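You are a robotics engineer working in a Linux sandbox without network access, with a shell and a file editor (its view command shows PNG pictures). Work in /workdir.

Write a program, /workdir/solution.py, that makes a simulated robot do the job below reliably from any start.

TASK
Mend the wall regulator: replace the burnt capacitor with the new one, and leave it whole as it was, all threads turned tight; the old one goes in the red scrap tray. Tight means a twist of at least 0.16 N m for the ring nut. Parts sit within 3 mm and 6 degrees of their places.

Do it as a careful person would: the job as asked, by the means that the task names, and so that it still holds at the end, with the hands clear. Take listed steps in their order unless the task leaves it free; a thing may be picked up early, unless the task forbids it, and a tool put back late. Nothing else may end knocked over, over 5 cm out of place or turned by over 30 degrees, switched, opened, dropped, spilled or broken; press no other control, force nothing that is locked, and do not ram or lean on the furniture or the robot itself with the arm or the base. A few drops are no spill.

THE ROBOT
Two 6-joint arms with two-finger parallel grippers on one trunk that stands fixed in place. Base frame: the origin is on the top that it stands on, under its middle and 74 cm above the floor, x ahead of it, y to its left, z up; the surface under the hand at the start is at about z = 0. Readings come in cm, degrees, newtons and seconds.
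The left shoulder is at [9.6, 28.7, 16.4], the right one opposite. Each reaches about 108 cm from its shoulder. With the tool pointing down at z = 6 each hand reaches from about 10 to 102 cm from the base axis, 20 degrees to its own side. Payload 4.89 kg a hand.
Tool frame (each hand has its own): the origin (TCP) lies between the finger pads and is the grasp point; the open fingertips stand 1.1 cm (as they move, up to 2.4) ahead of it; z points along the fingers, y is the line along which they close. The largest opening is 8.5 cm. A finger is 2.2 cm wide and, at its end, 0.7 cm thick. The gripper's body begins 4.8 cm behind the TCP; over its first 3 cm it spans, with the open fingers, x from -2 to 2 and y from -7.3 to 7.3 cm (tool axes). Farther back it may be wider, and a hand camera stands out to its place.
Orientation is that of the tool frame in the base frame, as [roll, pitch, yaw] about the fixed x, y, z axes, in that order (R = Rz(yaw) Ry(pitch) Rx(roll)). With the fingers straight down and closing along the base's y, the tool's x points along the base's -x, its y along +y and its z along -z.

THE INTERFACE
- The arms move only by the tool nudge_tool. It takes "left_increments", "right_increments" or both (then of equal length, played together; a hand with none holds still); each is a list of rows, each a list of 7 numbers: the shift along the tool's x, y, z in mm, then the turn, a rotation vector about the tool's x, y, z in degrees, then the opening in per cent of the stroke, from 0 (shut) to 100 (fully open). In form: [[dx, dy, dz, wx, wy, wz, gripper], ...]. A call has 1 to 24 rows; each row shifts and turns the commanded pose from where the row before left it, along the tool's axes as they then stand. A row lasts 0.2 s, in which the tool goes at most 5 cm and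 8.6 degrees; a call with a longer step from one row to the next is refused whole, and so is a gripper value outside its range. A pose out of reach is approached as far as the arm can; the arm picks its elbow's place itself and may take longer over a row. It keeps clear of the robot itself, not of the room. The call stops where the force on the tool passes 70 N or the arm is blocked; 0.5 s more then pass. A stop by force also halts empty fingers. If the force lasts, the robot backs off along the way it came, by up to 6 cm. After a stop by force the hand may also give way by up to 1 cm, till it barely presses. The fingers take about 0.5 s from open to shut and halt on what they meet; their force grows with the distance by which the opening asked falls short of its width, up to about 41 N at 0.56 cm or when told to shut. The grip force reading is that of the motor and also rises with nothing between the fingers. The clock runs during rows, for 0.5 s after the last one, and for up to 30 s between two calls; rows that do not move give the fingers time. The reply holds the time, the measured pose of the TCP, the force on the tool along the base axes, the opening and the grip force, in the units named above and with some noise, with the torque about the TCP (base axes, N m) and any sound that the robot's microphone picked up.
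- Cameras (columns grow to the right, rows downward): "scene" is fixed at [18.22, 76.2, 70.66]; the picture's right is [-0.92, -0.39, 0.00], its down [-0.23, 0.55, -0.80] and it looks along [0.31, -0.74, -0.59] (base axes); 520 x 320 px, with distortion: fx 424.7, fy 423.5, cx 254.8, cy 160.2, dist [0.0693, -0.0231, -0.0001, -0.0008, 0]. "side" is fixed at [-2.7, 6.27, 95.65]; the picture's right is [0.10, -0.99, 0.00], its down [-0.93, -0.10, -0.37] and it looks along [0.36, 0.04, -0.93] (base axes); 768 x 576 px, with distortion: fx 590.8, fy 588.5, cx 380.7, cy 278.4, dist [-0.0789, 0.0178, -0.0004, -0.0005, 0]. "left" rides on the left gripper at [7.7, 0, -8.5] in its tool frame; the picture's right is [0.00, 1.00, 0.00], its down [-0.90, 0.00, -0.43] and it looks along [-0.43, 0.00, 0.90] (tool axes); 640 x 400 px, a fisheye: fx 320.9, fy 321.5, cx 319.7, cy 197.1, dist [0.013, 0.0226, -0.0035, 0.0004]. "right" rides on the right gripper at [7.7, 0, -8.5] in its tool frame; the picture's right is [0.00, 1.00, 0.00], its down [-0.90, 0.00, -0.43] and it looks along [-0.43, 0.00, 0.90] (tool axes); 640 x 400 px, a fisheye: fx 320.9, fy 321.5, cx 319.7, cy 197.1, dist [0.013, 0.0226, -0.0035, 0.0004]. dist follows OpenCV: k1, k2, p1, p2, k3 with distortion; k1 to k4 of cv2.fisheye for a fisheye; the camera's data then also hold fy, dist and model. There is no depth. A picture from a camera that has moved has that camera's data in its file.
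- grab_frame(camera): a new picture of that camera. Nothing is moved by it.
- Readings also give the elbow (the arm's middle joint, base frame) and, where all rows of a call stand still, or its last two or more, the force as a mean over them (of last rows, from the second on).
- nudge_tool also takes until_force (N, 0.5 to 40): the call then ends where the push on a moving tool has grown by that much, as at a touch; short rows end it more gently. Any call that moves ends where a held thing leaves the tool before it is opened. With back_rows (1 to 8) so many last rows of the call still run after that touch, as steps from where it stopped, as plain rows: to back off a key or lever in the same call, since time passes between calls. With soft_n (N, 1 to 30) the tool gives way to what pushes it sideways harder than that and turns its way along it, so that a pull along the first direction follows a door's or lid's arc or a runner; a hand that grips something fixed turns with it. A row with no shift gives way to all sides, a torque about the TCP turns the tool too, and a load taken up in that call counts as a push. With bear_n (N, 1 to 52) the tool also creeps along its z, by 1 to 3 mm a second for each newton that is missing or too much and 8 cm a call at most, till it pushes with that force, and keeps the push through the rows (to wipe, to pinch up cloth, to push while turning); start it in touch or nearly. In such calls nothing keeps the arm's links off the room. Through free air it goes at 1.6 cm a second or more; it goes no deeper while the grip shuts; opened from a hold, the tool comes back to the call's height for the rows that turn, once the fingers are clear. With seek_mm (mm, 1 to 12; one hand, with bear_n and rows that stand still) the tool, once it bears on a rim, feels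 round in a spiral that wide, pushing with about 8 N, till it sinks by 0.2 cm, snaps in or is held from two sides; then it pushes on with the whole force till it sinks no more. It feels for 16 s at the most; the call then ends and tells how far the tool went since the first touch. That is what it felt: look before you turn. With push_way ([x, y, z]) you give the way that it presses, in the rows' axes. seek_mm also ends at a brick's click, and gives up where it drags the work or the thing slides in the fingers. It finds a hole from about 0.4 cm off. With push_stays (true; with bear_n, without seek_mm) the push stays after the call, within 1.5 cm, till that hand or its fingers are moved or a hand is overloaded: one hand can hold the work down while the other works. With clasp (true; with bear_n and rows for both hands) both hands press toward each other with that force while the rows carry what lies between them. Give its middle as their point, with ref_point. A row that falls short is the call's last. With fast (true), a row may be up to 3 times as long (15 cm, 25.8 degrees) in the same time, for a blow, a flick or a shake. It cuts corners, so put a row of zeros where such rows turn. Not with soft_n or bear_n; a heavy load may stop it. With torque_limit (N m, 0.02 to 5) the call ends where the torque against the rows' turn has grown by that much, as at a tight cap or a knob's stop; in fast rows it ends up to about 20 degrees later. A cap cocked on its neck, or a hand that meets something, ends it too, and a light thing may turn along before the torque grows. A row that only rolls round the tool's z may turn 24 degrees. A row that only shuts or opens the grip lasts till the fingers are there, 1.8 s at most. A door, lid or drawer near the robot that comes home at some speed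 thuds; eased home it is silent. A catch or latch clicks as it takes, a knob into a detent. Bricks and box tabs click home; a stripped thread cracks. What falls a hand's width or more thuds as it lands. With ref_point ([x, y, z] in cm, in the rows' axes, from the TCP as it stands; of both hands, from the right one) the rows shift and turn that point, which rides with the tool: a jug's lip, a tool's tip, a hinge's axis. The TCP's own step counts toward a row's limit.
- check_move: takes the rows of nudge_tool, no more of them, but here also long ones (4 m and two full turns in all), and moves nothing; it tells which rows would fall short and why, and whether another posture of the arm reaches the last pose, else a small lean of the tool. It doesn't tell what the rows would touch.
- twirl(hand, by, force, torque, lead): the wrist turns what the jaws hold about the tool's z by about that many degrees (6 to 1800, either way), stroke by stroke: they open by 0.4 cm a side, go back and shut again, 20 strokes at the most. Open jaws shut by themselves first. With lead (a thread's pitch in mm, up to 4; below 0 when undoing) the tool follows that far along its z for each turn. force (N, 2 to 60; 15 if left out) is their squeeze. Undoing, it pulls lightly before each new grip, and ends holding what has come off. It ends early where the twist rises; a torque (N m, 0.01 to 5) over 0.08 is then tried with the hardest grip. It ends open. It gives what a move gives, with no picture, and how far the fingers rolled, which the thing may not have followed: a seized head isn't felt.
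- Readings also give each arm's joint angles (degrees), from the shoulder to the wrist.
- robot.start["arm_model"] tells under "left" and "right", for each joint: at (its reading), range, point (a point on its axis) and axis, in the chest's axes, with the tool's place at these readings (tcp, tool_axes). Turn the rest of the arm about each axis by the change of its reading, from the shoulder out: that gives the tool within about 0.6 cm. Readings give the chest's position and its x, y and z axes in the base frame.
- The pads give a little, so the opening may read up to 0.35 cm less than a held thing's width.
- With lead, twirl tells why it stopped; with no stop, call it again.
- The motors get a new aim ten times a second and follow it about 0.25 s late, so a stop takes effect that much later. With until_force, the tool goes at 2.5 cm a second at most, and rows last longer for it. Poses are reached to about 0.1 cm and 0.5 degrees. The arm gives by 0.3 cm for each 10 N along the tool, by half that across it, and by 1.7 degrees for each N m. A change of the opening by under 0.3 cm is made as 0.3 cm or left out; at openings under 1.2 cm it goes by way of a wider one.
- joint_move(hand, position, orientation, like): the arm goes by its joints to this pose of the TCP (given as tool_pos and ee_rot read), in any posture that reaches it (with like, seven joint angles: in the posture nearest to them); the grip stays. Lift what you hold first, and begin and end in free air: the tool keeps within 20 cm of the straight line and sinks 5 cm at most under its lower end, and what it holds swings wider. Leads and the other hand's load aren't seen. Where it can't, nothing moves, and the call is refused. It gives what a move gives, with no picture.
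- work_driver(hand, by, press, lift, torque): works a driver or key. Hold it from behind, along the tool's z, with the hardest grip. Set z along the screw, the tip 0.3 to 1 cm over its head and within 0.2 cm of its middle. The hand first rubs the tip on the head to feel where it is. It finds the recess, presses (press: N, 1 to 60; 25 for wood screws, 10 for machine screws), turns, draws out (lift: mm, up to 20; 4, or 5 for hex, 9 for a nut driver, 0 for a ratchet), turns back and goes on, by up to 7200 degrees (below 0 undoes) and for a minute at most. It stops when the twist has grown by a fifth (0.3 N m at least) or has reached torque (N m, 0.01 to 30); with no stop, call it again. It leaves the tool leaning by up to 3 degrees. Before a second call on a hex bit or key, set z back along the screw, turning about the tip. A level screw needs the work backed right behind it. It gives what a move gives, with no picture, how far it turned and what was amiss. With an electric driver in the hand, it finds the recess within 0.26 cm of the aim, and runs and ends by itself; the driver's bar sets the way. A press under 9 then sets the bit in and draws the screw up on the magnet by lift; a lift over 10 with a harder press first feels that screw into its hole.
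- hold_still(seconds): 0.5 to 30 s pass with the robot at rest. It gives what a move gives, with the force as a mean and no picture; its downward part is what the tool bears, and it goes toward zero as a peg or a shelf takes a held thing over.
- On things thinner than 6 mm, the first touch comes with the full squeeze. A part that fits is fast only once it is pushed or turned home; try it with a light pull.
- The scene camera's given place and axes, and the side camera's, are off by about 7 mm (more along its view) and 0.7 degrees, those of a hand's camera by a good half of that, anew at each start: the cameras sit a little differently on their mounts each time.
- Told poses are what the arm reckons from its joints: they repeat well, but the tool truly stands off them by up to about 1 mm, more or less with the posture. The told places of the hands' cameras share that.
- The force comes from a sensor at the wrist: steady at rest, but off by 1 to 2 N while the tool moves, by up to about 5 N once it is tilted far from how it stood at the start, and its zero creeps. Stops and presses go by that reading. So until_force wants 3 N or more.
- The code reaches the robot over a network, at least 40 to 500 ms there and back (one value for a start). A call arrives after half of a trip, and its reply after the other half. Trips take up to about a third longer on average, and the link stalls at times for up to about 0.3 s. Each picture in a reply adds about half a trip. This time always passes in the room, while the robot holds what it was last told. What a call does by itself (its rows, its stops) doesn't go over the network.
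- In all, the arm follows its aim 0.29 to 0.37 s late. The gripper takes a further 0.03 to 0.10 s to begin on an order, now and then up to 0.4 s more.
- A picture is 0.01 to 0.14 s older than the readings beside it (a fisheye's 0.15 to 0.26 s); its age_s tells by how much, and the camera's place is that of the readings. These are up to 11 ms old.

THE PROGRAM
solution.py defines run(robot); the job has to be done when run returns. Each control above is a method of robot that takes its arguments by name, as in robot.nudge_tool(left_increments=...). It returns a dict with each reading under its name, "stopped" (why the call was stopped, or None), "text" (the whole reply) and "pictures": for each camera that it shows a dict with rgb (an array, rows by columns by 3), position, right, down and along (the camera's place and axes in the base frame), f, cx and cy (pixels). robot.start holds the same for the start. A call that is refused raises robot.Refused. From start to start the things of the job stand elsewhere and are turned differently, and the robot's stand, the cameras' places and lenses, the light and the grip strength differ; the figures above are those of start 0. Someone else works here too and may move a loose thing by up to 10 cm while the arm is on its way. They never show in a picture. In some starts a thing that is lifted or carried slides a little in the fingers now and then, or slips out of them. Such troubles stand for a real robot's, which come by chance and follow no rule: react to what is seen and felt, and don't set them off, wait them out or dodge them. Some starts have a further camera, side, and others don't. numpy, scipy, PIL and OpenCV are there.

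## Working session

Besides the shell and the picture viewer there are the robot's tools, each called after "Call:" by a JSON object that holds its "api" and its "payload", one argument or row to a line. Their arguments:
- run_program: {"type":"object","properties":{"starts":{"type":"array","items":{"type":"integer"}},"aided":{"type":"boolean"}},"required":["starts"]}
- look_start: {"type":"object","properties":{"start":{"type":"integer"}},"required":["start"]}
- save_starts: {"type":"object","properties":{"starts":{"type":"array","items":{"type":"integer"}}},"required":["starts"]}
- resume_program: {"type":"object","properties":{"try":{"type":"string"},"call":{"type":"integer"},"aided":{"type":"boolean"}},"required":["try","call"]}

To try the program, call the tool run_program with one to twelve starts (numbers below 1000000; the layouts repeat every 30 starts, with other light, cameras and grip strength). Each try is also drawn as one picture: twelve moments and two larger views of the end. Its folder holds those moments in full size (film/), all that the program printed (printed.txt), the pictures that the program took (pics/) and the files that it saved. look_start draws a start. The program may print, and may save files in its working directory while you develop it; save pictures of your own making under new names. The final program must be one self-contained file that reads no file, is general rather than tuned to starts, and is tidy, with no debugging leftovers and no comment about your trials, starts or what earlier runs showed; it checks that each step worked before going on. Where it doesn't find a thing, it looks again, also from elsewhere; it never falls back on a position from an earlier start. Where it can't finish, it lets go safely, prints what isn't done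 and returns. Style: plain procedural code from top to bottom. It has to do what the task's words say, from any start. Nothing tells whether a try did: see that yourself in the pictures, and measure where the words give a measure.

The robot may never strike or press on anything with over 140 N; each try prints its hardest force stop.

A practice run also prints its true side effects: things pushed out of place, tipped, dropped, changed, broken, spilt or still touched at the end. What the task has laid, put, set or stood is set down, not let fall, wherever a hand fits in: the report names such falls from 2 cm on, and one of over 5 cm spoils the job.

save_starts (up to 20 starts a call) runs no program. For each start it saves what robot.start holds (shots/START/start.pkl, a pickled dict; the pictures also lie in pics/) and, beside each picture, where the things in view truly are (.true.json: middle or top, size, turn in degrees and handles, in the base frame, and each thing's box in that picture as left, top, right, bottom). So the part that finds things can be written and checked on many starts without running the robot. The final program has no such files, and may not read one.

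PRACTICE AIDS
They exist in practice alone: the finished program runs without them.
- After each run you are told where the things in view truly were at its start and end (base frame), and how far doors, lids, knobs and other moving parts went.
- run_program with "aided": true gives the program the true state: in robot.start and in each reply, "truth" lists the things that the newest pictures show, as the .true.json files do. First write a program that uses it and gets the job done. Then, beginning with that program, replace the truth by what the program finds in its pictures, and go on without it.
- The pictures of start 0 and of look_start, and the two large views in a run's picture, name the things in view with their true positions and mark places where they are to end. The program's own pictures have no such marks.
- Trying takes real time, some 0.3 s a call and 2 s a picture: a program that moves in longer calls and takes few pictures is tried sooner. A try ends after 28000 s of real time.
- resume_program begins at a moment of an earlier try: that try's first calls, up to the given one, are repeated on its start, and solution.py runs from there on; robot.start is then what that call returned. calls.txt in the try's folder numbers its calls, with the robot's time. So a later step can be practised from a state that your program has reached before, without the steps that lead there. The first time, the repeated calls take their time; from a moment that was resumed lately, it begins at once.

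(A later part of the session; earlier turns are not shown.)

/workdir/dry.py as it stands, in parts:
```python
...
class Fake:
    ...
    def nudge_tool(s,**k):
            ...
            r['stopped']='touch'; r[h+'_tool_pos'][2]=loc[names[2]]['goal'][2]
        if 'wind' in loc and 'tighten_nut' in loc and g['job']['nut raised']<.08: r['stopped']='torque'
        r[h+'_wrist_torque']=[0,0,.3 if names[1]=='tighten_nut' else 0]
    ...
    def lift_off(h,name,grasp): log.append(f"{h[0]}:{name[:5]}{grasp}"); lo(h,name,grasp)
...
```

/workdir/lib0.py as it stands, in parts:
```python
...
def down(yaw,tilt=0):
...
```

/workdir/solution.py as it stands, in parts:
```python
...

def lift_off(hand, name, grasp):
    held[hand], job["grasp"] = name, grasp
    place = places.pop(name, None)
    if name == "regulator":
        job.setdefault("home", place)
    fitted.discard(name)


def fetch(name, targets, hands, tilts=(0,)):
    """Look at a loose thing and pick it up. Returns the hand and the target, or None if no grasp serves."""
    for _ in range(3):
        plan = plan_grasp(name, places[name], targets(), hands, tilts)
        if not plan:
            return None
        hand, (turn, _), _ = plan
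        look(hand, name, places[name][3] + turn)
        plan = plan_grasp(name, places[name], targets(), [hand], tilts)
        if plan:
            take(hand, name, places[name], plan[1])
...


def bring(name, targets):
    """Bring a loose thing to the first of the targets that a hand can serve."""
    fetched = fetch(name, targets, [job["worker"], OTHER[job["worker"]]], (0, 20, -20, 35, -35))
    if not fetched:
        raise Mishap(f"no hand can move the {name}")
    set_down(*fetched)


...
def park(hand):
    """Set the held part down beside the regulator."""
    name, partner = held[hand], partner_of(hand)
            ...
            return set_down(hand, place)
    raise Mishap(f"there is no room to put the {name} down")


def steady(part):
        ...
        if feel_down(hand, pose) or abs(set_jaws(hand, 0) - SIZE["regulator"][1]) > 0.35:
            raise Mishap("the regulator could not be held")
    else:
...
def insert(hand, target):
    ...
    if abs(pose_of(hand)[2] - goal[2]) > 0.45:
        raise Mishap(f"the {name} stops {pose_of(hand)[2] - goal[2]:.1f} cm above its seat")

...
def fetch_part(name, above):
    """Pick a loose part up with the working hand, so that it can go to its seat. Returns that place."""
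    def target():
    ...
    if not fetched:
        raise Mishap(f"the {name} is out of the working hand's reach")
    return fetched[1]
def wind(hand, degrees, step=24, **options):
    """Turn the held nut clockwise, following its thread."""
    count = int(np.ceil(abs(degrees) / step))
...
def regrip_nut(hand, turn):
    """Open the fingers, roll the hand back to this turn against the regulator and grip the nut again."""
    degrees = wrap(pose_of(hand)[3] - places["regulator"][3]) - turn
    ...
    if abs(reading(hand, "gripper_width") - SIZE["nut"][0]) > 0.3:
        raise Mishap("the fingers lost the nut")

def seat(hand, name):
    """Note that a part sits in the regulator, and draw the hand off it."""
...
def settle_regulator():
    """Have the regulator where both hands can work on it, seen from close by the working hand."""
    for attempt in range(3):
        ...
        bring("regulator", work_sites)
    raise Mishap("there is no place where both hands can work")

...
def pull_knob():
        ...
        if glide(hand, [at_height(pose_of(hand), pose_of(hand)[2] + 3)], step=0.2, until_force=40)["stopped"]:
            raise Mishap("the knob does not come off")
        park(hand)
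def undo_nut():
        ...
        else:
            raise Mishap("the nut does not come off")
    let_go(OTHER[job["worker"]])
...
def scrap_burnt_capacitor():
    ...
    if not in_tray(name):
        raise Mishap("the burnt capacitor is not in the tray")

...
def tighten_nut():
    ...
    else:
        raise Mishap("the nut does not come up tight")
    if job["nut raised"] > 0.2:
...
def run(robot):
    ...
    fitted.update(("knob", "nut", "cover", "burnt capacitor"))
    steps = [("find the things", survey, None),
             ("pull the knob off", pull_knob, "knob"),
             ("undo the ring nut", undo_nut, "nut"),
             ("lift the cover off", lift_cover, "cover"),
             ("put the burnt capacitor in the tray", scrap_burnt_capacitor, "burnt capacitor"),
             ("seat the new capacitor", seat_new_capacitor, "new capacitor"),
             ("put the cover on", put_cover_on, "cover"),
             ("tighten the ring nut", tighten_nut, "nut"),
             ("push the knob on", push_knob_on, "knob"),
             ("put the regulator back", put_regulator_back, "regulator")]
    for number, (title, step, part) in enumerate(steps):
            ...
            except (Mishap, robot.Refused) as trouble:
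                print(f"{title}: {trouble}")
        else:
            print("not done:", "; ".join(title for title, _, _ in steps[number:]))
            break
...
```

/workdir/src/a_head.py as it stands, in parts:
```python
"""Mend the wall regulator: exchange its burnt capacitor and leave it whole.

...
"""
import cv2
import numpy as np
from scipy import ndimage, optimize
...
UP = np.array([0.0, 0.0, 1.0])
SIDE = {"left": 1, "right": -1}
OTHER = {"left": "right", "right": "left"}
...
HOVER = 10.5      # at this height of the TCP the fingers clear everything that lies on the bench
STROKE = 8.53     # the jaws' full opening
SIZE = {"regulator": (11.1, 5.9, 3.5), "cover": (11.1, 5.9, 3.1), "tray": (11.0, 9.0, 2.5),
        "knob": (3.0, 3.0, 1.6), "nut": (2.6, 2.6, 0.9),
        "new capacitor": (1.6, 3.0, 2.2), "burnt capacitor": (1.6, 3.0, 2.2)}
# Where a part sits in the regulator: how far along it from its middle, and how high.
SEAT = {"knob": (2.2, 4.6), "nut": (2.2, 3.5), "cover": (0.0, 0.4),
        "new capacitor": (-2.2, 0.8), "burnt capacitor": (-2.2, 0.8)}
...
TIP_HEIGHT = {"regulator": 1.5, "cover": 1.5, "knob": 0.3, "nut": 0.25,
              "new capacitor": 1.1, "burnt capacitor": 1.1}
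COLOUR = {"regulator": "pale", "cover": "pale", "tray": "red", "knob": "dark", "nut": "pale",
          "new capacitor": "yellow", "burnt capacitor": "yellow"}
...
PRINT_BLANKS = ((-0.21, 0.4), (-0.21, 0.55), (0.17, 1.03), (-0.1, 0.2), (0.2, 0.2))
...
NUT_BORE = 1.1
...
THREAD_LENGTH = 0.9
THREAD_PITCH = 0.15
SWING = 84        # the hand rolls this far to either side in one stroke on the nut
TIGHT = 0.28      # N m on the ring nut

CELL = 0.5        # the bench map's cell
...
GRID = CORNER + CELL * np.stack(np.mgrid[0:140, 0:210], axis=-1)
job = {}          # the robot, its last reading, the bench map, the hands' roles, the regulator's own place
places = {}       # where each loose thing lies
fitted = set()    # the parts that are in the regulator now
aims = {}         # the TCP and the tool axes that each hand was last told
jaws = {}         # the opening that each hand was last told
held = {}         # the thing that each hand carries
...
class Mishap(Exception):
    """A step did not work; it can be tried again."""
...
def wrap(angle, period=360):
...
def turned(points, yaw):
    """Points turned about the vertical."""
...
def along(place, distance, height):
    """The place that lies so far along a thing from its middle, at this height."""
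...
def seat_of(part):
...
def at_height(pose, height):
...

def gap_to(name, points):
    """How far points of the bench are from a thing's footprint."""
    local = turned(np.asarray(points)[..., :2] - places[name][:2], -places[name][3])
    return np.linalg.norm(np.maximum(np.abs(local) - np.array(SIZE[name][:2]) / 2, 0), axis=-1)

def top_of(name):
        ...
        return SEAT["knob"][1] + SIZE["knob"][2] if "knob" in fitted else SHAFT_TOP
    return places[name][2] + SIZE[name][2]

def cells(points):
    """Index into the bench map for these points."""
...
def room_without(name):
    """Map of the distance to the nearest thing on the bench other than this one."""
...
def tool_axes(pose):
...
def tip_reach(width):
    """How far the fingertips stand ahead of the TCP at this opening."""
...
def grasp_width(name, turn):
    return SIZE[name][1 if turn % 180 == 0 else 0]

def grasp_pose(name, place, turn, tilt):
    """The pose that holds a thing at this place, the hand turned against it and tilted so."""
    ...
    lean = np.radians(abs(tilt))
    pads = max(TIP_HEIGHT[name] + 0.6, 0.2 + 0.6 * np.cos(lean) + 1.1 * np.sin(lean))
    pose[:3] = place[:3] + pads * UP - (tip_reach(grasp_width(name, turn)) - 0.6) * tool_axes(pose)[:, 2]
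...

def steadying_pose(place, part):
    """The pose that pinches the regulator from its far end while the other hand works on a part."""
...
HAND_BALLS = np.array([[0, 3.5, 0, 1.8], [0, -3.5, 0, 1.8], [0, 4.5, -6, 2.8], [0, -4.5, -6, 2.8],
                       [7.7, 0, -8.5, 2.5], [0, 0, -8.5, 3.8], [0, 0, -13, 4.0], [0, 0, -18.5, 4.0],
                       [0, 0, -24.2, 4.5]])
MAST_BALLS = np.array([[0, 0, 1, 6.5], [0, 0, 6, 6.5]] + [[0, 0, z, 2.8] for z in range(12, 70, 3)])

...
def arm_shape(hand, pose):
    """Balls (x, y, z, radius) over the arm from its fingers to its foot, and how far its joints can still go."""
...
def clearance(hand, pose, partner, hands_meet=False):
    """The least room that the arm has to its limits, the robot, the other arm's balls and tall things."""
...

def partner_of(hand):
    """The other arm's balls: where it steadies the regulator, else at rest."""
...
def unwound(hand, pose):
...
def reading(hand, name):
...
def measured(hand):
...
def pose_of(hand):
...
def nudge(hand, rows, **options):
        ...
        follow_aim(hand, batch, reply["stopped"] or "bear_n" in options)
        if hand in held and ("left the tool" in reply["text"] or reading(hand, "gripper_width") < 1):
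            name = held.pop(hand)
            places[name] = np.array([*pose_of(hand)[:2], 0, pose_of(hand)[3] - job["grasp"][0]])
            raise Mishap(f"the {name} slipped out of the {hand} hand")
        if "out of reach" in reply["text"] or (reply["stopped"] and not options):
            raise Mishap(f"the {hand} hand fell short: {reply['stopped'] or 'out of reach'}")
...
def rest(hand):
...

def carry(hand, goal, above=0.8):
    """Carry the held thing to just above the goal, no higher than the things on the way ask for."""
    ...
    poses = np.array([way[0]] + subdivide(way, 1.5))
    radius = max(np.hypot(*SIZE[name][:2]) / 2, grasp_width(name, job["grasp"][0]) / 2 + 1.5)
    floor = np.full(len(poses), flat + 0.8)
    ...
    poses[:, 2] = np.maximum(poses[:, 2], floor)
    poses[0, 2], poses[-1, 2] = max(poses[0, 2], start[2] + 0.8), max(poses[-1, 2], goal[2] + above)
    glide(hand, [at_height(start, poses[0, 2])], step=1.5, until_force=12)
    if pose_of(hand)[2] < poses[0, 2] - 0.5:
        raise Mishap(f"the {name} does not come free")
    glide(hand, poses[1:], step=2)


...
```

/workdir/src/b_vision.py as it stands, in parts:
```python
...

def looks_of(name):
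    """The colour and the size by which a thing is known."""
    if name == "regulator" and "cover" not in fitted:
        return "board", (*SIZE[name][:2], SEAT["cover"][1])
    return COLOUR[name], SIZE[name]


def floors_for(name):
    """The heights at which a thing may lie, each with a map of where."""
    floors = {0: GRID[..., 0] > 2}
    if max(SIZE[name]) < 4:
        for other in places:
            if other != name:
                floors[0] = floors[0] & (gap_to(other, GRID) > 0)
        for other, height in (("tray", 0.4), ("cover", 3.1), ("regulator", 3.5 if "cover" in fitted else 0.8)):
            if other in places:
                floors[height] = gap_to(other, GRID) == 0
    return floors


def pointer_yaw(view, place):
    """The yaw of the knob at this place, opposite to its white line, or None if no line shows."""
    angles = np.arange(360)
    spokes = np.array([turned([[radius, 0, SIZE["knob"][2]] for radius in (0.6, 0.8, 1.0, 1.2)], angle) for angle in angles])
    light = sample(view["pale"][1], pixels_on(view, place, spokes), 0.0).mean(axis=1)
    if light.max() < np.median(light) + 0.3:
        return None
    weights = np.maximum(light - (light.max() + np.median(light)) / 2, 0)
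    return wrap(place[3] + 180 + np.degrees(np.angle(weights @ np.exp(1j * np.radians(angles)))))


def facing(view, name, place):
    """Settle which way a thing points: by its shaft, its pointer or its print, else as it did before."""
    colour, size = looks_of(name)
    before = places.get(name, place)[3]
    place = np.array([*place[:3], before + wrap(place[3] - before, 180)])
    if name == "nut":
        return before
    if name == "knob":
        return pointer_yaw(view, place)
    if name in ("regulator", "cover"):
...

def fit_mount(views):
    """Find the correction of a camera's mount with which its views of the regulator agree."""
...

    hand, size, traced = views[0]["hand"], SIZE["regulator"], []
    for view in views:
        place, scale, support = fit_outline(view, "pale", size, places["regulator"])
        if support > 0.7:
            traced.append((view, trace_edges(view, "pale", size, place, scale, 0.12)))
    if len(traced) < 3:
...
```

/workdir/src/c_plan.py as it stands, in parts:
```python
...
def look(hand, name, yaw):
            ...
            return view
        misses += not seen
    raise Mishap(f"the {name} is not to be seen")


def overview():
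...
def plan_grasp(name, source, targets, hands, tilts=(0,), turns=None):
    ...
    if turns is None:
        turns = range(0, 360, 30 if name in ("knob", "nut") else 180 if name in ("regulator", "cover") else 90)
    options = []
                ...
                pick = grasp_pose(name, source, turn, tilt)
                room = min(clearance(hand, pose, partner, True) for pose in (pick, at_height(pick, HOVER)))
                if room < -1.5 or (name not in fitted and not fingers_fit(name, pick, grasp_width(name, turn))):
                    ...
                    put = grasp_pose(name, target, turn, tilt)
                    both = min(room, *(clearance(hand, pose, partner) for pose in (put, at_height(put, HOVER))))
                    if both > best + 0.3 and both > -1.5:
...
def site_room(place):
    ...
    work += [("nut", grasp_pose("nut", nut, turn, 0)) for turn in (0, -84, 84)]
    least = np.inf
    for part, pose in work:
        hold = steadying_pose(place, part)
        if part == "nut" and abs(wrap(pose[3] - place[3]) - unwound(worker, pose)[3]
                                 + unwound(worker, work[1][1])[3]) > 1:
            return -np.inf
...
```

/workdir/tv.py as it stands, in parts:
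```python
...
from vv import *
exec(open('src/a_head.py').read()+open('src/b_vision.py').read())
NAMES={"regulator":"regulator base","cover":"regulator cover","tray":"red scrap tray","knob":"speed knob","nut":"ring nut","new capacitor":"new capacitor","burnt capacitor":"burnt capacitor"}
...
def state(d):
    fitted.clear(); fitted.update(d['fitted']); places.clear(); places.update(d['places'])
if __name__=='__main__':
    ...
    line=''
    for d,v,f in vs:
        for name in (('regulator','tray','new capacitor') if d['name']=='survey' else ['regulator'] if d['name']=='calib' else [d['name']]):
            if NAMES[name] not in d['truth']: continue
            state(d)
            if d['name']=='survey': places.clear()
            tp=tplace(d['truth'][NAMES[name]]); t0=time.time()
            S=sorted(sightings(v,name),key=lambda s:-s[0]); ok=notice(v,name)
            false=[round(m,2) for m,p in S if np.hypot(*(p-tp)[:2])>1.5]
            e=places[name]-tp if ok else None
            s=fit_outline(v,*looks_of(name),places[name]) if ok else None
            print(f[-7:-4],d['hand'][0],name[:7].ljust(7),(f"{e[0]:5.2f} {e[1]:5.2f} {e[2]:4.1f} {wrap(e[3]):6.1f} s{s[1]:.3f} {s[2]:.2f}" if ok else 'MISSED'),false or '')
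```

```bash
cd /workdir && python3 - <<'EOF'
import re
def sub(p,pairs):
    s=open(p).read()
    for a,b in pairs:
        assert s.count(a)==1,(p,a,s.count(a))
        s=s.replace(a,b)
    open(p,'w').write(s)
sub('src/a_head.py',[
('''# Where a part sits in the regulator''','''# The sizes of parts that lie on a side; a quarter turn about the second axis stands them on a face again.
TOPPLED = {"knob": [(1.6, 3.0, 3.0)], "nut": [(0.9, 2.6, 2.6)],
           "new capacitor": [(2.2, 3.0, 1.6), (2.2, 1.6, 3.0)], "burnt capacitor": [(2.2, 3.0, 1.6), (2.2, 1.6, 3.0)]}
# Where a part sits in the regulator'''),
('''TIGHT = 0.28      # N m on the ring nut
''','''TIGHT = 0.27      # N m on the ring nut
ROLL_TILTS = range(-55, 36, 15)     # the hand leans through these to turn a part over
'''),
('''aims = {}  ''','''fallen = set()    # the things that got away and have not been put right yet
lying = {}        # the present size of each part that is not upright
aims = {}  '''),
('''def gap_to(name, points):''','''def size_of(name):
    return lying.get(name, SIZE[name])


def is_near(place, other):
    return np.linalg.norm(place[:2] - other[:2]) < 2 and abs(wrap(place[3] - other[3])) < 10


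def gap_to(name, points):'''),
('np.array(SIZE[name][:2]) / 2, 0), axis=-1)','np.array(size_of(name)[:2]) / 2, 0), axis=-1)'),
('return places[name][2] + SIZE[name][2]','return places[name][2] + size_of(name)[2]'),
('return SIZE[name][1 if turn % 180 == 0 else 0]','return size_of(name)[1 if turn % 180 == 0 else 0]'),
('''    pads = max(TIP_HEIGHT[name] + 0.6,''','''    tips = size_of(name)[2] / 4 if name in lying else TIP_HEIGHT[name]
    if name == "regulator" and "nut" not in fitted:
        tips = 0.2
    pads = max(tips + 0.6,'''),
('''def partner_of(hand):''','''def headroom(pose, name):
    """The least room between the hand's body and the things other than this one."""
    balls = pose[:3] + HAND_BALLS[2:, :3] @ tool_axes(pose).T
    return min((np.hypot(gap_to(other, balls), np.maximum(balls[:, 2] - top_of(other), 0)) - HAND_BALLS[2:, 3]).min()
               for other in places if other != name)


def partner_of(hand):'''),
('''        if hand in held and ("left''','''        job["snapped"] |= "heard: snap" in reply["text"]
        if hand in held and ("left'''),
('''            places[name] = np.array([*pose_of(hand)[:2], 0, pose_of(hand)[3] - job["grasp"][0]])
''','''            places[name] = np.array([*pose_of(hand)[:2], 0, pose_of(hand)[3] - job["grasp"][0]])
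            fallen.add(name)
'''),
('''def carry(hand, goal, above=0.8):''','''def carry(hand, goal):'''),
('max(np.hypot(*SIZE[name][:2]) / 2,','max(np.hypot(*size_of(name)[:2]) / 2,'),
('goal[2] + above)','goal[2] + 0.8)'),
('''    if pose_of(hand)[2] < poses[0, 2] - 0.5:
        raise''','''    if pose_of(hand)[2] < poses[0, 2] - 0.5:
        glide(hand, [start])
        put_back(hand)
        raise'''),
('''def carry(hand, goal):''','''def lift_off(hand, name, grasp):
    """Note that a thing is in the hand now."""
    held[hand], job["grasp"] = name, grasp
    job["source"] = places.pop(name, None)
    fitted.discard(name)


def put_back(hand):
    """Let go of a thing that has not left its place."""
    name = held[hand]
    if job["source"] is None or (name in SEAT and np.linalg.norm((job["source"] - seat_of(name))[:2]) < 0.4):
        fitted.add(name)
    else:
        places[name] = job["source"]
    let_go(hand, spare=1.0)


def carry(hand, goal):'''),
])
sub('src/c_plan.py',[
('''room = min(clearance(hand, pose, partner, True) for pose in (pick, at_height(pick, HOVER)))''',
 '''room = min(headroom(pick, name), *(clearance(hand, pose, partner, True) for pose in (pick, at_height(pick, HOVER))))'''),
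('''both = min(room, *(clearance(''','''both = min(room, headroom(put, name), *(clearance('''),
('''turns = range(0, 360, 30 if name in ("knob", "nut") else 180 if name in ("regulator", "cover") else 90)''',
 '''length, width, _ = size_of(name)
        turns = range(0, 360, 30 if length == width else 180 if length > STROKE else 90)'''),
('''    least = np.inf
    for part, pose in work:
        hold = steadying_pose(place, part)
''','''    least = np.inf
    for part, pose in work:
        hold = steadying_pose(place, part)
        least = min(least, headroom(hold, "regulator") + 1)
'''),
('''        misses += not seen
''','''        misses += not seen
        if misses > 2:
            fallen.add(name)
'''),
])
EOF
cat > src/d_steps.py <<'EOF'

# ---------------------------------------------------------------- handling things

def take(hand, name, place, grasp):
    close_on(hand, grasp_pose(name, place, *grasp), grasp_width(name, grasp[0]), name,
             spare=1.2 if name in fitted and name != "cover" else 2.0)
    if name == "regulator":
        job.setdefault("home", place)
    lift_off(hand, name, grasp)


def fetch(name, targets, hands, tilts=(0,)):
    """Look at a loose thing and pick it up. Returns the hand and the target, or None if no grasp serves."""
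    for _ in range(3):
        plan = plan_grasp(name, places[name], targets(), hands, tilts)
        if not plan:
            return None
        hand, (turn, _), _ = plan
        look(hand, name, places[name][3] + turn)
        plan = plan_grasp(name, places[name], targets(), [hand], tilts)
        if plan:
            take(hand, name, places[name], plan[1])
            return hand, plan[2]
    return None


def bring(name, targets):
    """Bring a loose thing to the first of the targets that a hand can serve."""
    fetched = fetch(name, targets, [job["worker"], OTHER[job["worker"]]], (0, 20, -20, 35, -35))
    if not fetched:
        raise Mishap(f"no hand can move the {name}")
    set_down(*fetched)


def is_handy(name, place):
    """Whether the working hand can take a part up from here, and the steadying hand stays clear of it."""
    hand, site = job["worker"], places["regulator"]
    partner = arm_shape(OTHER[hand], steadying_pose(site, "nut"))[0]
    if np.linalg.norm(partner[CAMERA_BALL, :2] - place[:2]) < 4 + max(SIZE[name]) / 2:
        return False
    poses = [grasp_pose(name, np.array([*place[:3], site[3]]), turn, 0) for turn in (0, 45, -45)]
    return all(clearance(hand, at_height(pose, height), partner) > 1 for pose in poses for height in (pose[2], HOVER))


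def parking(name, yaw):
    """Free and handy places near the regulator."""
    free = free_places(name, [yaw], along(places["regulator"], 5, 0))
    return list(islice((place for place in free if is_handy(name, place)), 20))


def park(hand):
    """Set the held part down beside the regulator."""
    name, partner = held[hand], partner_of(hand)
    for turn in (0, 45, -45, 90, -90):
        for place in parking(name, pose_of(hand)[3] - job["grasp"][0] + turn)[:8]:
            goal = grasp_pose(name, place, *job["grasp"])
            if min(headroom(goal, name), *(clearance(hand, pose, partner) for pose in (goal, at_height(goal, HOVER)))) > 0.5:
                return set_down(hand, place)
    raise Mishap(f"there is no room to put the {name} down")


def rolling_hand(name, place):
    """A hand that has room to turn a part over at this place, or None."""
    poses = [grasp_pose(name, place, 0, tilt) for tilt in ROLL_TILTS[::3]]
    for hand in (job["worker"], OTHER[job["worker"]]):
        partner = partner_of(hand)
        if all(min(headroom(pose, name), clearance(hand, pose, partner), clearance(hand, at_height(pose, HOVER), partner)) > 0.7
               for pose in poses) and np.ptp([unwound(hand, pose)[3] for pose in poses]) < 1:
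            return hand
    return None


def roll_over(name, quarters):
    """Turn a part over on the bench by quarter turns, about the line along which the fingers close."""
    def spots():
        free = free_places(name, range(0, 360, 30), places[name])
        return list(islice((place for place in free if rolling_hand(name, place)), 30))

    def ways():
        turns = range(0, 360, 30 if size_of(name)[0] == size_of(name)[1] else 180)
        options = [places[name] + [0, 0, 0, turn] for turn in turns]
        roomy = places[name][2] == 0 and room_without(name)[cells(places[name])] > 4.5
        return [place for place in options if roomy and rolling_hand(name, place)]

    if not ways():
        bring(name, spots)
        look(job["worker"], name, places[name][3])
    if not ways():
        raise Mishap(f"there is no room to turn the {name} over")
    place = ways()[0]
    hand, width = rolling_hand(name, place), grasp_width(name, 0)
    fallen.add(name)
    for quarter in range(quarters):
        length, _, height = size_of(name)
        leans = [grasp_pose(name, along(place, -0.3, 0), 0, tilt) for tilt in ROLL_TILTS]
        if quarter == 0:
            close_on(hand, leans[0], width, name)
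        else:
            glide(hand, [at_height(pose, pose[2] + 0.3) for pose in leans[::-1]])
            feel_down(hand, leans[0])
            if abs(set_jaws(hand, 0) - width) > 0.35:
                raise Mishap(f"the fingers did not close on the {name}")
        lift_off(hand, name, (0, 0))
        grip = tool_axes(leans[0]).T @ (leans[0][:3] - along(place, 0, height / 2)[:3])
        swing = [np.array([*(along(place, 0, 2.6)[:3] + tool_axes(pose) @ grip), *pose[3:]]) for pose in leans]
        glide(hand, swing)
        feel_down(hand, at_height(swing[-1], swing[-1][2] - 2.9 + length / 2), gentle=1.0)
        places[held.pop(hand)], lying[name] = place, (height, width, length)
        set_jaws(hand, width + 1.2)
    let_go(hand)
    look(hand, name, place[3])


def put_right(name):
    """Find a thing that got away, stand it up and bring it where it is out of the way and handy."""
    look(job["worker"], name, pose_of(job["worker"])[3])
    if name not in ("regulator", "tray", "burnt capacitor"):
        for _ in range(4):
            if name in lying:
                roll_over(name, 2 if lying[name] == SIZE[name] else 1)
        if name in lying:
            raise Mishap(f"the {name} does not stand upright")
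        place = places[name]
        if place[2] > 0 or gap_to("regulator", place) < 2 + max(SIZE[name]) / 2 or not is_handy(name, place):
            bring(name, lambda: parking(name, places["regulator"][3]))
    fallen.discard(name)


def steady(part):
    """Pinch the regulator anew with the other hand, for work on a part, and bear down on it."""
    hand, width = OTHER[job["worker"]], SIZE["regulator"][1]
    pose = steadying_pose(places["regulator"], part)
    if job["steadying"] == hand:
        set_jaws(hand, width + 1.4)
        if feel_down(hand, pose) or abs(set_jaws(hand, 0) - width) > 0.35:
            raise Mishap("the regulator could not be held")
    else:
        close_on(hand, pose, width, "regulator")
        job["steadying"] = hand
    if part == "nut":
        nudge(hand, [row(hand)] * 3, bear_n=8, push_way=list(tool_axes(pose).T @ -UP), push_stays=True)


def look_at_regulator():
    return look(job["worker"], "regulator", places["regulator"][3])


def settle_regulator():
    """Have the regulator where both hands can work on it, seen from close by the working hand."""
    for attempt in range(3):
        if "site" in job:
            look_at_regulator()
            if is_near(places["regulator"], job["site"]):
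                return
        if is_work_site(places["regulator"], 0 if attempt or mounts else 1.5):
            job["worker"] = "right" if wrap(places["regulator"][3]) < 0 else "left"
            if job["worker"] not in mounts:
                calibrate(job["worker"])
            look_at_regulator()
            if is_work_site(places["regulator"], -0.3):
                job["site"] = places["regulator"]
                return
        for hand in SIDE:
            let_go(hand)
        bring("regulator", work_sites)
    raise Mishap("there is no place where both hands can work")


def fetch_part(name):
    """Pick a loose part up with the working hand, so that it can go to its seat."""
    for _ in range(2):
        if fetch(name, lambda: [seat_of(name)], [job["worker"]]):
            if name in lying:
                put_back(job["worker"])
                fallen.add(name)
                raise Mishap(f"the {name} is not upright")
            return
        let_go(OTHER[job["worker"]])
        bring(name, lambda: parking(name, places["regulator"][3]))
        settle_regulator()
    raise Mishap(f"the {name} is out of the working hand's reach")


def insert(hand, above=0.0):
    """Lower the held part till it rests this far above its seat, feeling for the way in where it stops short.

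    Returns False if nothing takes the part there."""
    name = held[hand]
    goal = grasp_pose(name, seat_of(name) + [0, 0, above, 0], *job["grasp"])
    carry(hand, goal)
    if not feel_down(hand, at_height(goal, goal[2] - 0.35), gentle=2.2):
        return False
    if pose_of(hand)[2] > goal[2] + 0.2:
        nudge(hand, [row(hand)] * 3, bear_n=10)
    for _ in range(2):
        if pose_of(hand)[2] > goal[2] + 0.45:
            nudge(hand, [row(hand)] * 3, bear_n=8, seek_mm=4)
    if pose_of(hand)[2] > goal[2] + 0.45:
        raise Mishap(f"the {name} stops {pose_of(hand)[2] - goal[2]:.1f} cm above its seat")
    return True


def fit_part(name, above=0.0):
    """Bring a loose part to its seat and draw the hand off it."""
    hand = job["worker"]
    fetch_part(name)
    if not insert(hand, above):
        raise Mishap(f"the {name} does not meet its seat")
    fitted.add(name)
    let_go(hand, spare=1.0)


def press_home(name, spot, force):
    """Press on a fitted part with the shut fingertips, and make sure by touch that its top is at the right height."""
    hand, top = job["worker"], SEAT[name][1] + SIZE[name][2]
    goal = np.array([*along(places["regulator"], spot, top + tip_reach(0))[:3], pose_of(hand)[3], 0])
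    set_jaws(hand, 0)
    travel(hand, at_height(goal, max(HOVER, goal[2] + 2)))
    if feel_down(hand, at_height(goal, goal[2] - 0.5), gentle=1.5) and pose_of(hand)[2] < goal[2] + 0.8:
        nudge(hand, [row(hand)] * 8, bear_n=force)
    excess = pose_of(hand)[2] - goal[2]
    glide(hand, [at_height(goal, max(HOVER, goal[2] + 2 + force / 25))], step=2)
    if abs(excess) > 0.22:
        fitted.discard(name)
        fallen.add(name)
        places[name] = seat_of(name)
        raise Mishap(f"the {name} is {excess:.1f} cm off its height")


def wind(hand, degrees, **options):
    """Turn the held nut clockwise, following its thread."""
    count = int(np.ceil(abs(degrees) / 24))
    rows = [row(hand, (0, 0, THREAD_PITCH * degrees / 360 / count), (0, 0, degrees / count))] * count
    stopped = nudge(hand, rows, **options)["stopped"]
    if not stopped:
        job["nut raised"] -= THREAD_PITCH * degrees / 360
    return stopped


def nut_pose(turn):
    return grasp_pose("nut", seat_of("nut") + [0, 0, max(job["nut raised"], 0.05), 0], turn, 0)


def regrip_nut(hand, turn):
    """Open the fingers, roll the hand back to this turn against the regulator and grip the nut again."""
    degrees = wrap(pose_of(hand)[3] - places["regulator"][3]) - turn
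    count = max(1, int(np.ceil(abs(degrees) / 24)))
    jaws[hand] = SIZE["nut"][0] + 1
    rows = [row(hand)] + [row(hand, turn=(0, 0, degrees / count))] * count
    rows += [row(hand, (0, 0, aims[hand][0][2] - nut_pose(turn)[2]))]
    jaws[hand] = 0
    nudge(hand, rows + [row(hand)])
    if abs(reading(hand, "gripper_width") - SIZE["nut"][0]) > 0.3:
        raise Mishap("the fingers lost the nut")


def draw_nut_tight(hand):
    """Twist the gripped nut up to its torque. Returns whether it took that torque almost at once."""
    reply = job["reading"] = job["robot"].twirl(hand=hand, by=2 * SWING, force=40, torque=TIGHT, lead=10 * THREAD_PITCH)
    aims[hand], jaws[hand] = measured(hand), reading(hand, "gripper_width")
    job["nut raised"] -= THREAD_PITCH * reply["fingers rolled"] / 360
    return "rose to the torque" in (reply["stopped"] or "") and reply["fingers rolled"] < 15


# ---------------------------------------------------------------- the steps of the job

def pull_knob():
    if "knob" in fitted:
        settle_regulator()
        steady("knob")
        hand = job["worker"]
        take(hand, "knob", along(places["regulator"], SEAT["knob"][0] + 0.15, SEAT["knob"][1]), (0, 20))
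        start = pose_of(hand)
        if glide(hand, [at_height(start, start[2] + 3)], step=0.2, until_force=40)["stopped"]:
            if pose_of(hand)[2] < start[2] + 2:
                put_back(hand)
                raise Mishap("the knob does not come off")
        park(hand)


def undo_nut():
    hand = job["worker"]
    if "nut" in fitted:
        if job["steadying"] is None:
            settle_regulator()
        steady("nut")
        look_at_regulator()
        close_on(hand, nut_pose(-SWING), SIZE["nut"][0], "nut", spare=1.2)
        for _ in range(22):
            wind(hand, -2 * SWING)
            pose = pose_of(hand)
            if job["nut raised"] > THREAD_LENGTH:
                job["nut raised"] = THREAD_LENGTH + 0.01
                if not glide(hand, [at_height(pose, pose[2] + 1.5)], step=0.15, until_force=5)["stopped"]:
                    lift_off(hand, "nut", (SWING, 0))
                    park(hand)
                    break
                glide(hand, [pose], step=0.2)
            regrip_nut(hand, -SWING)
        else:
            raise Mishap("the nut does not come off")
    let_go(OTHER[hand])


def lift_cover():
    if "cover" in fitted:
        settle_regulator()
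        take(job["worker"], "cover", seat_of("cover"), (0, 0))
        park(job["worker"])


def tray_spots():
    tray = places["tray"]
    return [np.array([*along(tray, shift, 0.4)[:3], tray[3] + turn]) for shift in (0, 1.2, -1.2) for turn in (0, 90, 180, 270)]


def scrap_burnt_capacitor():
    name, hands = "burnt capacitor", [job["worker"], OTHER[job["worker"]]]
    plan = plan_grasp(name, seat_of(name) if name in fitted else places[name], tray_spots(), hands, turns=(0, 180))
    hand = plan[0] if plan else job["worker"]
    if name in fitted:
        look(hand, "tray", pose_of(hand)[3])
        settle_regulator()
        plan = plan_grasp(name, seat_of(name), tray_spots(), hands, turns=(0, 180))
        hand = plan[0] if plan else job["worker"]
        take(hand, name, seat_of(name), plan[1] if plan else (0, 0))
        if plan:
            set_down(hand, plan[2])
        else:
            park(hand)
    for _ in range(3):
        if not notice(look(hand, "tray", pose_of(hand)[3]), name):
            look(hand, name, pose_of(hand)[3])
        if places[name][2] > 0 and gap_to("tray", places[name]) == 0:
            return
        bring(name, tray_spots)
    raise Mishap("the burnt capacitor is not in the tray")


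def seat_new_capacitor():
    name = "new capacitor"
    settle_regulator()
    if name not in fitted:
        fit_part(name)
    press_home(name, SEAT[name][0], 20)


def put_cover_on():
    settle_regulator()
    if "cover" not in fitted:
        fit_part("cover")
    press_home("cover", -1, 15)


def start_nut():
    """Set the nut on its thread. One that the thread does not take lies upside down and is turned over."""
    hand = job["worker"]
    fetch_part("nut")
    job["grasp"] = SWING, 0
    if job["steadying"] is None or not insert(hand, THREAD_LENGTH):
        inverted = job["steadying"] is not None
        park(hand)
        let_go(OTHER[hand])
        if inverted:
            roll_over("nut", 2)
        raise Mishap("the thread does not take the nut")
    fitted.add(held.pop(hand))
    job["nut raised"] = THREAD_LENGTH


def tighten_nut():
    """Run the nut down, then tighten it till it stays tight when the regulator is let go and held anew."""
    settle_regulator()
    steady("nut")
    look_at_regulator()
    hand = job["worker"]
    if "nut" in fitted:
        close_on(hand, nut_pose(SWING), SIZE["nut"][0], "nut", spare=1.2)
    else:
        start_nut()
    while job["nut raised"] > 0.15 and not wind(hand, 2 * SWING, torque_limit=0.15):
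        regrip_nut(hand, SWING)
    tight_in_a_row = 0
    for _ in range(14):
        regrip_nut(hand, SWING)
        tight_in_a_row = tight_in_a_row + 1 if draw_nut_tight(hand) else 0
        if tight_in_a_row == 2:
            break
        steady("nut")
    else:
        raise Mishap("the nut does not come up tight")
    let_go(hand)
    if job["nut raised"] > 0.25:
        undo_nut()
        raise Mishap("the nut bound before it was down")
    let_go(OTHER[hand])


def push_knob_on():
    hand = job["worker"]
    settle_regulator()
    if "knob" not in fitted:
        job["snapped"] = False
        fit_part("knob", 0.12)
    for _ in range(5):
        pointer = pointer_yaw(look_at_regulator(), seat_of("knob"))
        askew = 0 if pointer is None else wrap(pointer - places["regulator"][3])
        if abs(askew) > 2.5:
            pose = grasp_pose("knob", seat_of("knob") + [0, 0, 0.3, 0], np.clip(askew / 2, -60, 60), 0)
            close_on(hand, pose, SIZE["knob"][0], "knob", spare=1.2)
            glide(hand, [pose_of(hand) - [0, 0, 0, np.clip(askew, -120, 120), 0]])
            let_go(hand, spare=1.0)
        elif job.get("knob pressed") and job["snapped"] and pointer is not None:
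            return
        else:
            press_home("knob", SEAT["knob"][0], 52)
            job["knob pressed"] = True
    raise Mishap("the knob does not snap home with its pointer at OFF")


def put_regulator_back():
    if "home" in job:
        if not is_near(places["regulator"], job["home"]):
            bring("regulator", lambda: [job["home"]])
        look(job["worker"], "regulator", pose_of(job["worker"])[3])
        if not is_near(places["regulator"], job["home"]):
            raise Mishap("the regulator is not where it was")


def free_hands():
    """Put down what is held and draw both hands up."""
    for hand in (job["worker"], OTHER[job["worker"]]):
        name = held.get(hand)
        if name:
            try:
                if name == "regulator":
                    raise Mishap
                park(hand)
            except Mishap:
                if hand in held:
                    spots = free_places(name, [pose_of(hand)[3] - job["grasp"][0]], pose_of(hand))
                    set_down(hand, spots[0])
        let_go(hand)


def run(robot):
    job.update(robot=robot, reading=robot.start, steadying=None, worker="right", snapped=False)
    job.update({"nut raised": 0.0, "bare": np.ones(GRID.shape[:2], bool), "tall": np.full((*GRID.shape[:2], 1), 99.0)})
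    jaws.update(left=STROKE, right=STROKE)
    aims.update({hand: measured(hand) for hand in SIDE})
    fitted.update(("knob", "nut", "cover", "burnt capacitor"))
    steps = [("find the things", survey),
             ("pull the knob off", pull_knob),
             ("undo the ring nut", undo_nut),
             ("lift the cover off", lift_cover),
             ("put the burnt capacitor in the tray", scrap_burnt_capacitor),
             ("seat the new capacitor", seat_new_capacitor),
             ("put the cover on", put_cover_on),
             ("tighten the ring nut", tighten_nut),
             ("push the knob on", push_knob_on),
             ("put the regulator back", put_regulator_back),
             ("make sure of the scrap", scrap_burnt_capacitor)]
    for number, (title, step) in enumerate(steps):
        for attempt in range(7):
            try:
                if attempt:
                    free_hands()
                for name in sorted(fallen):
                    put_right(name)
                step()
                print("done:", title)
                break
            except (Mishap, robot.Refused) as trouble:
                print(f"{title}: {trouble}")
        else:
            print("not done:", "; ".join(title for title, _ in steps[number:]))
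            break
    free_hands()
    for hand in SIDE:
        rest(hand)
EOF
python3 - <<'EOF'
def sub(p,pairs):
    s=open(p).read()
    for a,b in pairs:
        assert s.count(a)==1,(p,a,s.count(a))
        s=s.replace(a,b)
    open(p,'w').write(s)
sub('/workdir/src/a_head.py',[('import cv2\n','from itertools import islice\n\nimport cv2\n'),('MAST_BALLS = ','CAMERA_BALL = 4\nMAST_BALLS = ')])
s=open('/workdir/src/b_vision.py').read()
i=s.index('def looks_of'); j=s.index('def fit_mount')
s=s[:i]+'''def looks_of(name):
    """The colour by which a thing is known, and the sizes that it may show."""
    if name == "regulator" and "cover" not in fitted:
        return "board", [(*SIZE[name][:2], SEAT["cover"][1])]
    return COLOUR[name], [SIZE[name]] + (TOPPLED.get(name, []) if name in fallen or name in lying else [])


def floors_for(name):
    """The heights at which a thing may lie, each with a map of where."""
    floors = {0: GRID[..., 0] > 2}
    if name in TOPPLED:
        for other, height in (("tray", 0.4), ("cover", 3.1), ("regulator", 3.5 if "cover" in fitted else 0.8)):
            if other in places:
                floors[height] = gap_to(other, GRID) == 0
                floors[0] &= ~floors[height]
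        for other in places:
            if other != name and other in TOPPLED:
                floors = {height: where & (gap_to(other, GRID) > 0.3) for height, where in floors.items()}
    elif name == "cover" and name in fallen:
        floors[1.2] = gap_to("regulator", GRID) < 3
    return floors


def pointer_yaw(view, place):
    """The yaw of the knob at this place, opposite to its white line, or None if no line shows."""
    angles = np.arange(360)
    spoke = [[radius, 0, SIZE["knob"][2]] for radius in (0.6, 0.8, 1.0, 1.2)]
    spokes = np.array([turned(spoke, angle) for angle in angles])
    light = sample(view["pale"][1], pixels_on(view, place, spokes), 0.0).mean(axis=1)
    if light.max() < np.median(light) + 0.3:
        return None
    weights = np.maximum(light - (light.max() + np.median(light)) / 2, 0)
    return wrap(place[3] + 180 + np.degrees(np.angle(weights @ np.exp(1j * np.radians(angles)))))


def print_yaw(view, place):
    """The yaw of the new capacitor at this place, told by its print, or None if no print shows."""
    def light(spots):
        return sample(view["yellow"][1], pixels_on(view, place, [(*spot, SIZE["new capacitor"][2]) for spot in spots]), 0.0)

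    middle, margins = (light([(u, v) for u in sides for v in np.linspace(-1.1, 1.1, 23)]).mean()
                       for sides in ((-0.15, 0, 0.15), (-0.5, 0.5)))
    if middle > 0.95 * margins:
        return None
    return wrap(place[3] + 180 * (light(PRINT_BLANKS).sum() < light(-np.array(PRINT_BLANKS)).sum()))


def facing(view, name, place):
    """Which way a thing points, as its knob, pointer or print shows or else as before; None if it is face down."""
    before = places.get(name, place)[3]
    yaw = before + wrap(place[3] - before, 180)
    if name == "regulator" and "knob" in fitted:
        spots = rim_of((1, 1))[0] + [SEAT["knob"][0], 0, SEAT["knob"][1] + 0.8]
        ends = [share_of(view, "dark", np.array([*place[:3], yaw + turn]), spots) for turn in (0, 180)]
        yaw += 180 * (ends[1] > ends[0] + 0.3)
    if name == "knob":
        return pointer_yaw(view, place)
    if name == "new capacitor":
        return print_yaw(view, place)
    return before if name == "nut" else wrap(yaw)


def is_the_right_capacitor(view, name, place, size):
    clean = share_of(view, "yellow", place, rim_of((0.7, 0.7))[0] + [0, 0, size[2]]) > 0.4
    return clean if name == "new capacitor" else not clean or name in fallen or name in lying


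def sightings(view, name):
    """Merit, place and size of everything in a view that looks like this thing."""
    colour, sizes = looks_of(name)
    for size, (level, allowed) in product(sizes, floors_for(name).items()):
        rim, outward = rim_of(size)
        if size == SIZE["nut"]:
            guesses = likely_places(view, "dark", (NUT_BORE, NUT_BORE, 0), level + size[2], allowed)
        else:
            guesses = likely_places(view, colour, size, level, allowed)
        if name in places and allowed[cells(places[name])]:
            guesses.append(places[name][[0, 1, 3]])
        for x, y, yaw in guesses:
            place, scale, support = fit_outline(view, colour, size, np.array([x, y, level, yaw]))
            if support < 0.6 or abs(scale - 1.01) > 0.1 or not allowed[cells(place)]:
                continue
            if level == 0 and share_of(view, "bench", place, rim + 1.2 * outward) < 0.3:
                continue
            if colour != "yellow" or is_the_right_capacitor(view, name, place, size):
                moved = np.linalg.norm(place[:2] - places.get(name, place)[:2])
                yield support - 2 * abs(scale - 1.01) - moved / 100, place, size


def notice(view, name):
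    """Look for a thing in a view and note its place and how it lies. Returns whether it was seen."""
    for merit, place, size in sorted(sightings(view, name), key=lambda sighting: -sighting[0]):
        toppled = size in TOPPLED.get(name, [])
        yaw = None if toppled else facing(view, name, place)
        if yaw is None and (name in fallen or name in lying):
            places[name], lying[name] = place, size
            return True
        if yaw is not None:
            places[name] = np.array([*place[:3], yaw])
            lying.pop(name, None)
            return True
    return False


'''+s[j:]
s=s.replace('''    hand, size, traced = views[0]["hand"], SIZE["regulator"], []
''','''    hand, traced = views[0]["hand"], []
    colour, (size,) = looks_of("regulator")
''').replace('fit_outline(view, "pale", size, places["regulator"])','fit_outline(view, colour, size, places["regulator"])').replace('trace_edges(view, "pale", size, place, scale, 0.12)','trace_edges(view, colour, size, place, scale, 0.12)')
open('/workdir/src/b_vision.py','w').write(s)
sub('/workdir/src/a_head.py',[('import islice','import islice, product')])
s=open('/workdir/tv.py').read()
i=s.index("    line=''")
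s=s[:i]+'''    errs=[]
    for d,v,f in vs:
        for name in (('regulator','tray','new capacitor') if d['name']=='survey' else ['regulator'] if d['name']=='calib' else [d['name']]):
            if NAMES[name] not in d['truth']: continue
            state(d)
            if d['name']=='survey': places.clear()
            tp=tplace(d['truth'][NAMES[name]])
            S=sorted(sightings(v,name),key=lambda s:-s[0]); ok=notice(v,name)
            false=[float(round(m,2)) for m,p,_ in S if np.hypot(*(p-tp)[:2])>1.5]
            e=places[name]-tp if ok else None
            if ok: e[3]=0 if name=='nut' else wrap(e[3],180 if name in('tray','burnt capacitor') else 360)
            near=v['hand'] in mounts and d['name']!='survey'
            if ok and near: errs.append(e)
            if not ok or false or S[0][0]<.7 or np.hypot(*e[:2])>(.2 if near else .9) or abs(e[2])>.1 or abs(e[3])>2:
                print('  ',f[-7:-4],d['hand'][0],name[:7].ljust(7),(f"{e[0]:5.2f} {e[1]:5.2f} {e[2]:4.1f} {e[3]:6.1f} merit {S[0][0]:.2f}" if ok else 'MISSED'),false or '')
    if errs: print('   mean',np.mean(errs,0).round(2),'sd',np.std(errs,0).round(2))
'''
s=s.replace("places.update(d['places'])","places.update(d['places']); fallen.clear(); fallen.update(d.get('fallen',())); lying.clear(); lying.update(d.get('lying',{}))")
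open('/workdir/tv.py','w').write(s)
EOF
python3 tv.py runs/020_start0 runs/022_start*
```

```text
runs/020_start0
 mount {'right': [0.25, -0.3, 0.5, 0.1, 0.06, 0.03]} err [-0.16  0.05  0.   -0.37]
   001 l new cap MISSED 
   mean [-0.12  0.04  0.   -0.21] sd [0.03 0.02 0.   0.25]
runs/022_start1
 mount {'right': [0.18, -0.25, 0.76, -0.49, -0.06, -0.04]} err [-0.04 -0.04  0.    0.25]
   004 r regulat -0.03 -0.02  0.0    0.2 merit 0.98 [0.29]
   009 r regulat -0.07  0.00  0.0    0.5 merit 0.95 [0.3]
   010 r regulat -0.09 -0.10  0.0    0.5 merit 0.98 [0.33]
   018 r regulat -0.01  0.00  0.0    0.4 merit 0.98 [0.34]
   019 r regulat -0.11 -0.04  0.0    0.4 merit 0.98 [0.31]
   020 r nut     -0.01 -0.07  0.0    0.0 merit 0.98 [0.22]
   021 r regulat -0.11 -0.02  0.0    0.2 merit 0.98 [0.33]
   022 r regulat -0.11 -0.11  0.0    0.1 merit 0.95 [0.3]
   023 r regulat -0.11 -0.08  0.0    0.1 merit 0.98 [0.29]
   024 r regulat -0.12 -0.01  0.0    0.1 merit 0.96 [0.31]
   025 r regulat -0.01 -0.10  0.0    1.1 merit 0.98 [0.3]
   027 r regulat -0.06 -0.05  0.0    1.0 merit 0.98 [0.29]
   028 r regulat -0.01 -0.08  0.0    0.9 merit 0.98 [0.29]
   mean [-0.07 -0.05  0.    0.37] sd [0.04 0.03 0.   0.29]
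runs/022_start12
 mount {'right': [-0.22, 0.47, 0.52, -0.19, 0.43, 0.08]} err [ 0.    0.11  0.   -0.28]
   001 l regulat -0.33  0.04  0.0    0.1 merit 0.97 [0.63]
   001 l new cap MISSED 
   mean [-0.01  0.1   0.   -0.34] sd [0.03 0.03 0.   0.44]
runs/022_start16
 mount {'right': [0.23, -0.12, -0.35, 0.06, 0.26, 0.06]} err [-0.07  0.13  0.   -0.31]
   002 r new cap MISSED 
   mean [-0.05  0.11  0.   -0.06] sd [0.04 0.03 0.   0.39]
runs/022_start27
 mount {'right': [0.71, 0.02, -0.07, -0.15, -0.29, -0.09]} err [-0.06 -0.05  0.   -0.1 ]
   006 r regulat -0.07 -0.02  0.0    0.1 merit 0.98 [0.26]
   020 r nut     -0.06 -0.03  0.0    0.0 merit 0.98 [0.45, 0.43]
   023 r nut     MISSED 
   mean [-0.07 -0.05  0.   -0.12] sd [0.03 0.03 0.   0.33]
runs/022_start29
 mount {'right': [0.12, 0.03, 0.15, -0.03, 0.17, 0.06]} err [ 0.13  0.07  0.   -0.68]
   001 l regulat -0.18  1.27  0.0   -0.7 merit 0.79 
   mean [ 0.08  0.1   0.   -0.48] sd [0.04 0.03 0.   0.23]
```

```bash
cd /workdir && python3 - <<'EOF'
from tv import *
for run,n,name in (('022_start1',4,'regulator'),('022_start1',20,'nut'),('022_start12',1,'regulator'),('022_start27',6,'regulator'),('022_start27',20,'nut'),('022_start29',1,'regulator')):
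    d,v=mk(f'runs/{run}/view{n:03d}.pkl'); state(d)
    for m,p,size in sightings(v,name):
        q,s,sup=fit_outline(v,COLOUR[name],size,p); rim,out=rim_of(size)
        print(run,n,name,round(m,2),p.round(1),'scale %.2f sup %.2f'%(s,sup),'bench %.2f'%share_of(v,'bench',p,rim+1.2*out),'own outside %.2f'%share_of(v,COLOUR[name],p,rim+.6*out+[0,0,size[2]]),'inside %.2f'%share_of(v,COLOUR[name],p,rim-.4*out+[0,0,size[2]]),pixels_of(v,p[:3]).round())
EOF
```

```text
022_start1 4 regulator 0.92 [17.1 -1.9  0.  75.2] scale 1.05 sup 1.00 bench 0.81 own outside 0.00 inside 1.00 [318. 141.]
022_start1 4 regulator 0.32 [ 48.    5.1   0.  102.7] scale 1.02 sup 0.67 bench 0.64 own outside 0.31 inside 0.79 [ 56. 290.]
022_start1 4 regulator 0.92 [  17.1   -1.9    0.  -104.8] scale 1.05 sup 1.00 bench 0.81 own outside 0.00 inside 1.00 [318. 141.]
022_start1 20 nut 0.93 [ 12.6 -12.6   0.   11.9] scale 1.00 sup 0.89 bench 1.00 own outside 0.00 inside 1.00 [318. 139.]
022_start1 20 nut 0.21 [53.1 -2.8  0.  20.9] scale 1.00 sup 0.58 bench 0.70 own outside 0.47 inside 0.97 [ 28. 313.]
022_start1 20 nut 0.91 [ 12.6 -12.6   0.  266.7] scale 1.00 sup 0.98 bench 1.00 own outside 0.00 inside 1.00 [318. 139.]
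022_start12 1 regulator 0.96 [ 27.9   3.3   0.  112.1] scale 0.99 sup 1.00 bench 0.81 own outside 0.07 inside 1.00 [207. 196.]
022_start12 1 regulator 0.34 [49.7 22.9  0.   9.5] scale 1.03 sup 0.67 bench 0.51 own outside 0.31 inside 1.00 [338. 337.]
022_start12 1 regulator 0.96 [ 27.9   3.3   0.  -67.9] scale 0.99 sup 1.00 bench 0.81 own outside 0.07 inside 1.00 [207. 196.]
022_start27 6 regulator 0.97 [26.3  6.4  0.  75.1] scale 1.00 sup 1.00 bench 0.75 own outside 0.00 inside 1.00 [313. 119.]
022_start27 6 regulator 0.27 [48.9 24.3  0.  29.7] scale 1.06 sup 0.54 bench 0.40 own outside 0.59 inside 0.99 [349. 352.]
022_start27 6 regulator 0.97 [  26.3    6.4    0.  -104.9] scale 1.00 sup 1.00 bench 0.75 own outside 0.00 inside 1.00 [313. 119.]
022_start27 20 nut 0.97 [34.1  0.8  0.  21.8] scale 1.00 sup 1.00 bench 1.00 own outside 0.00 inside 1.00 [309. 140.]
022_start27 20 nut 0.97 [ 34.1   0.8   0.  264.9] scale 1.00 sup 1.00 bench 1.00 own outside 0.00 inside 1.00 [309. 140.]
022_start29 1 regulator 0.78 [27.2  0.2  0.  96.3] scale 1.03 sup 0.81 bench 0.81 own outside 0.18 inside 0.91 [186. 193.]
022_start29 1 regulator 0.99 [ 27.3  -0.8   0.  -83.7] scale 1.00 sup 1.00 bench 0.81 own outside 0.19 inside 0.99 [181. 193.]
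```

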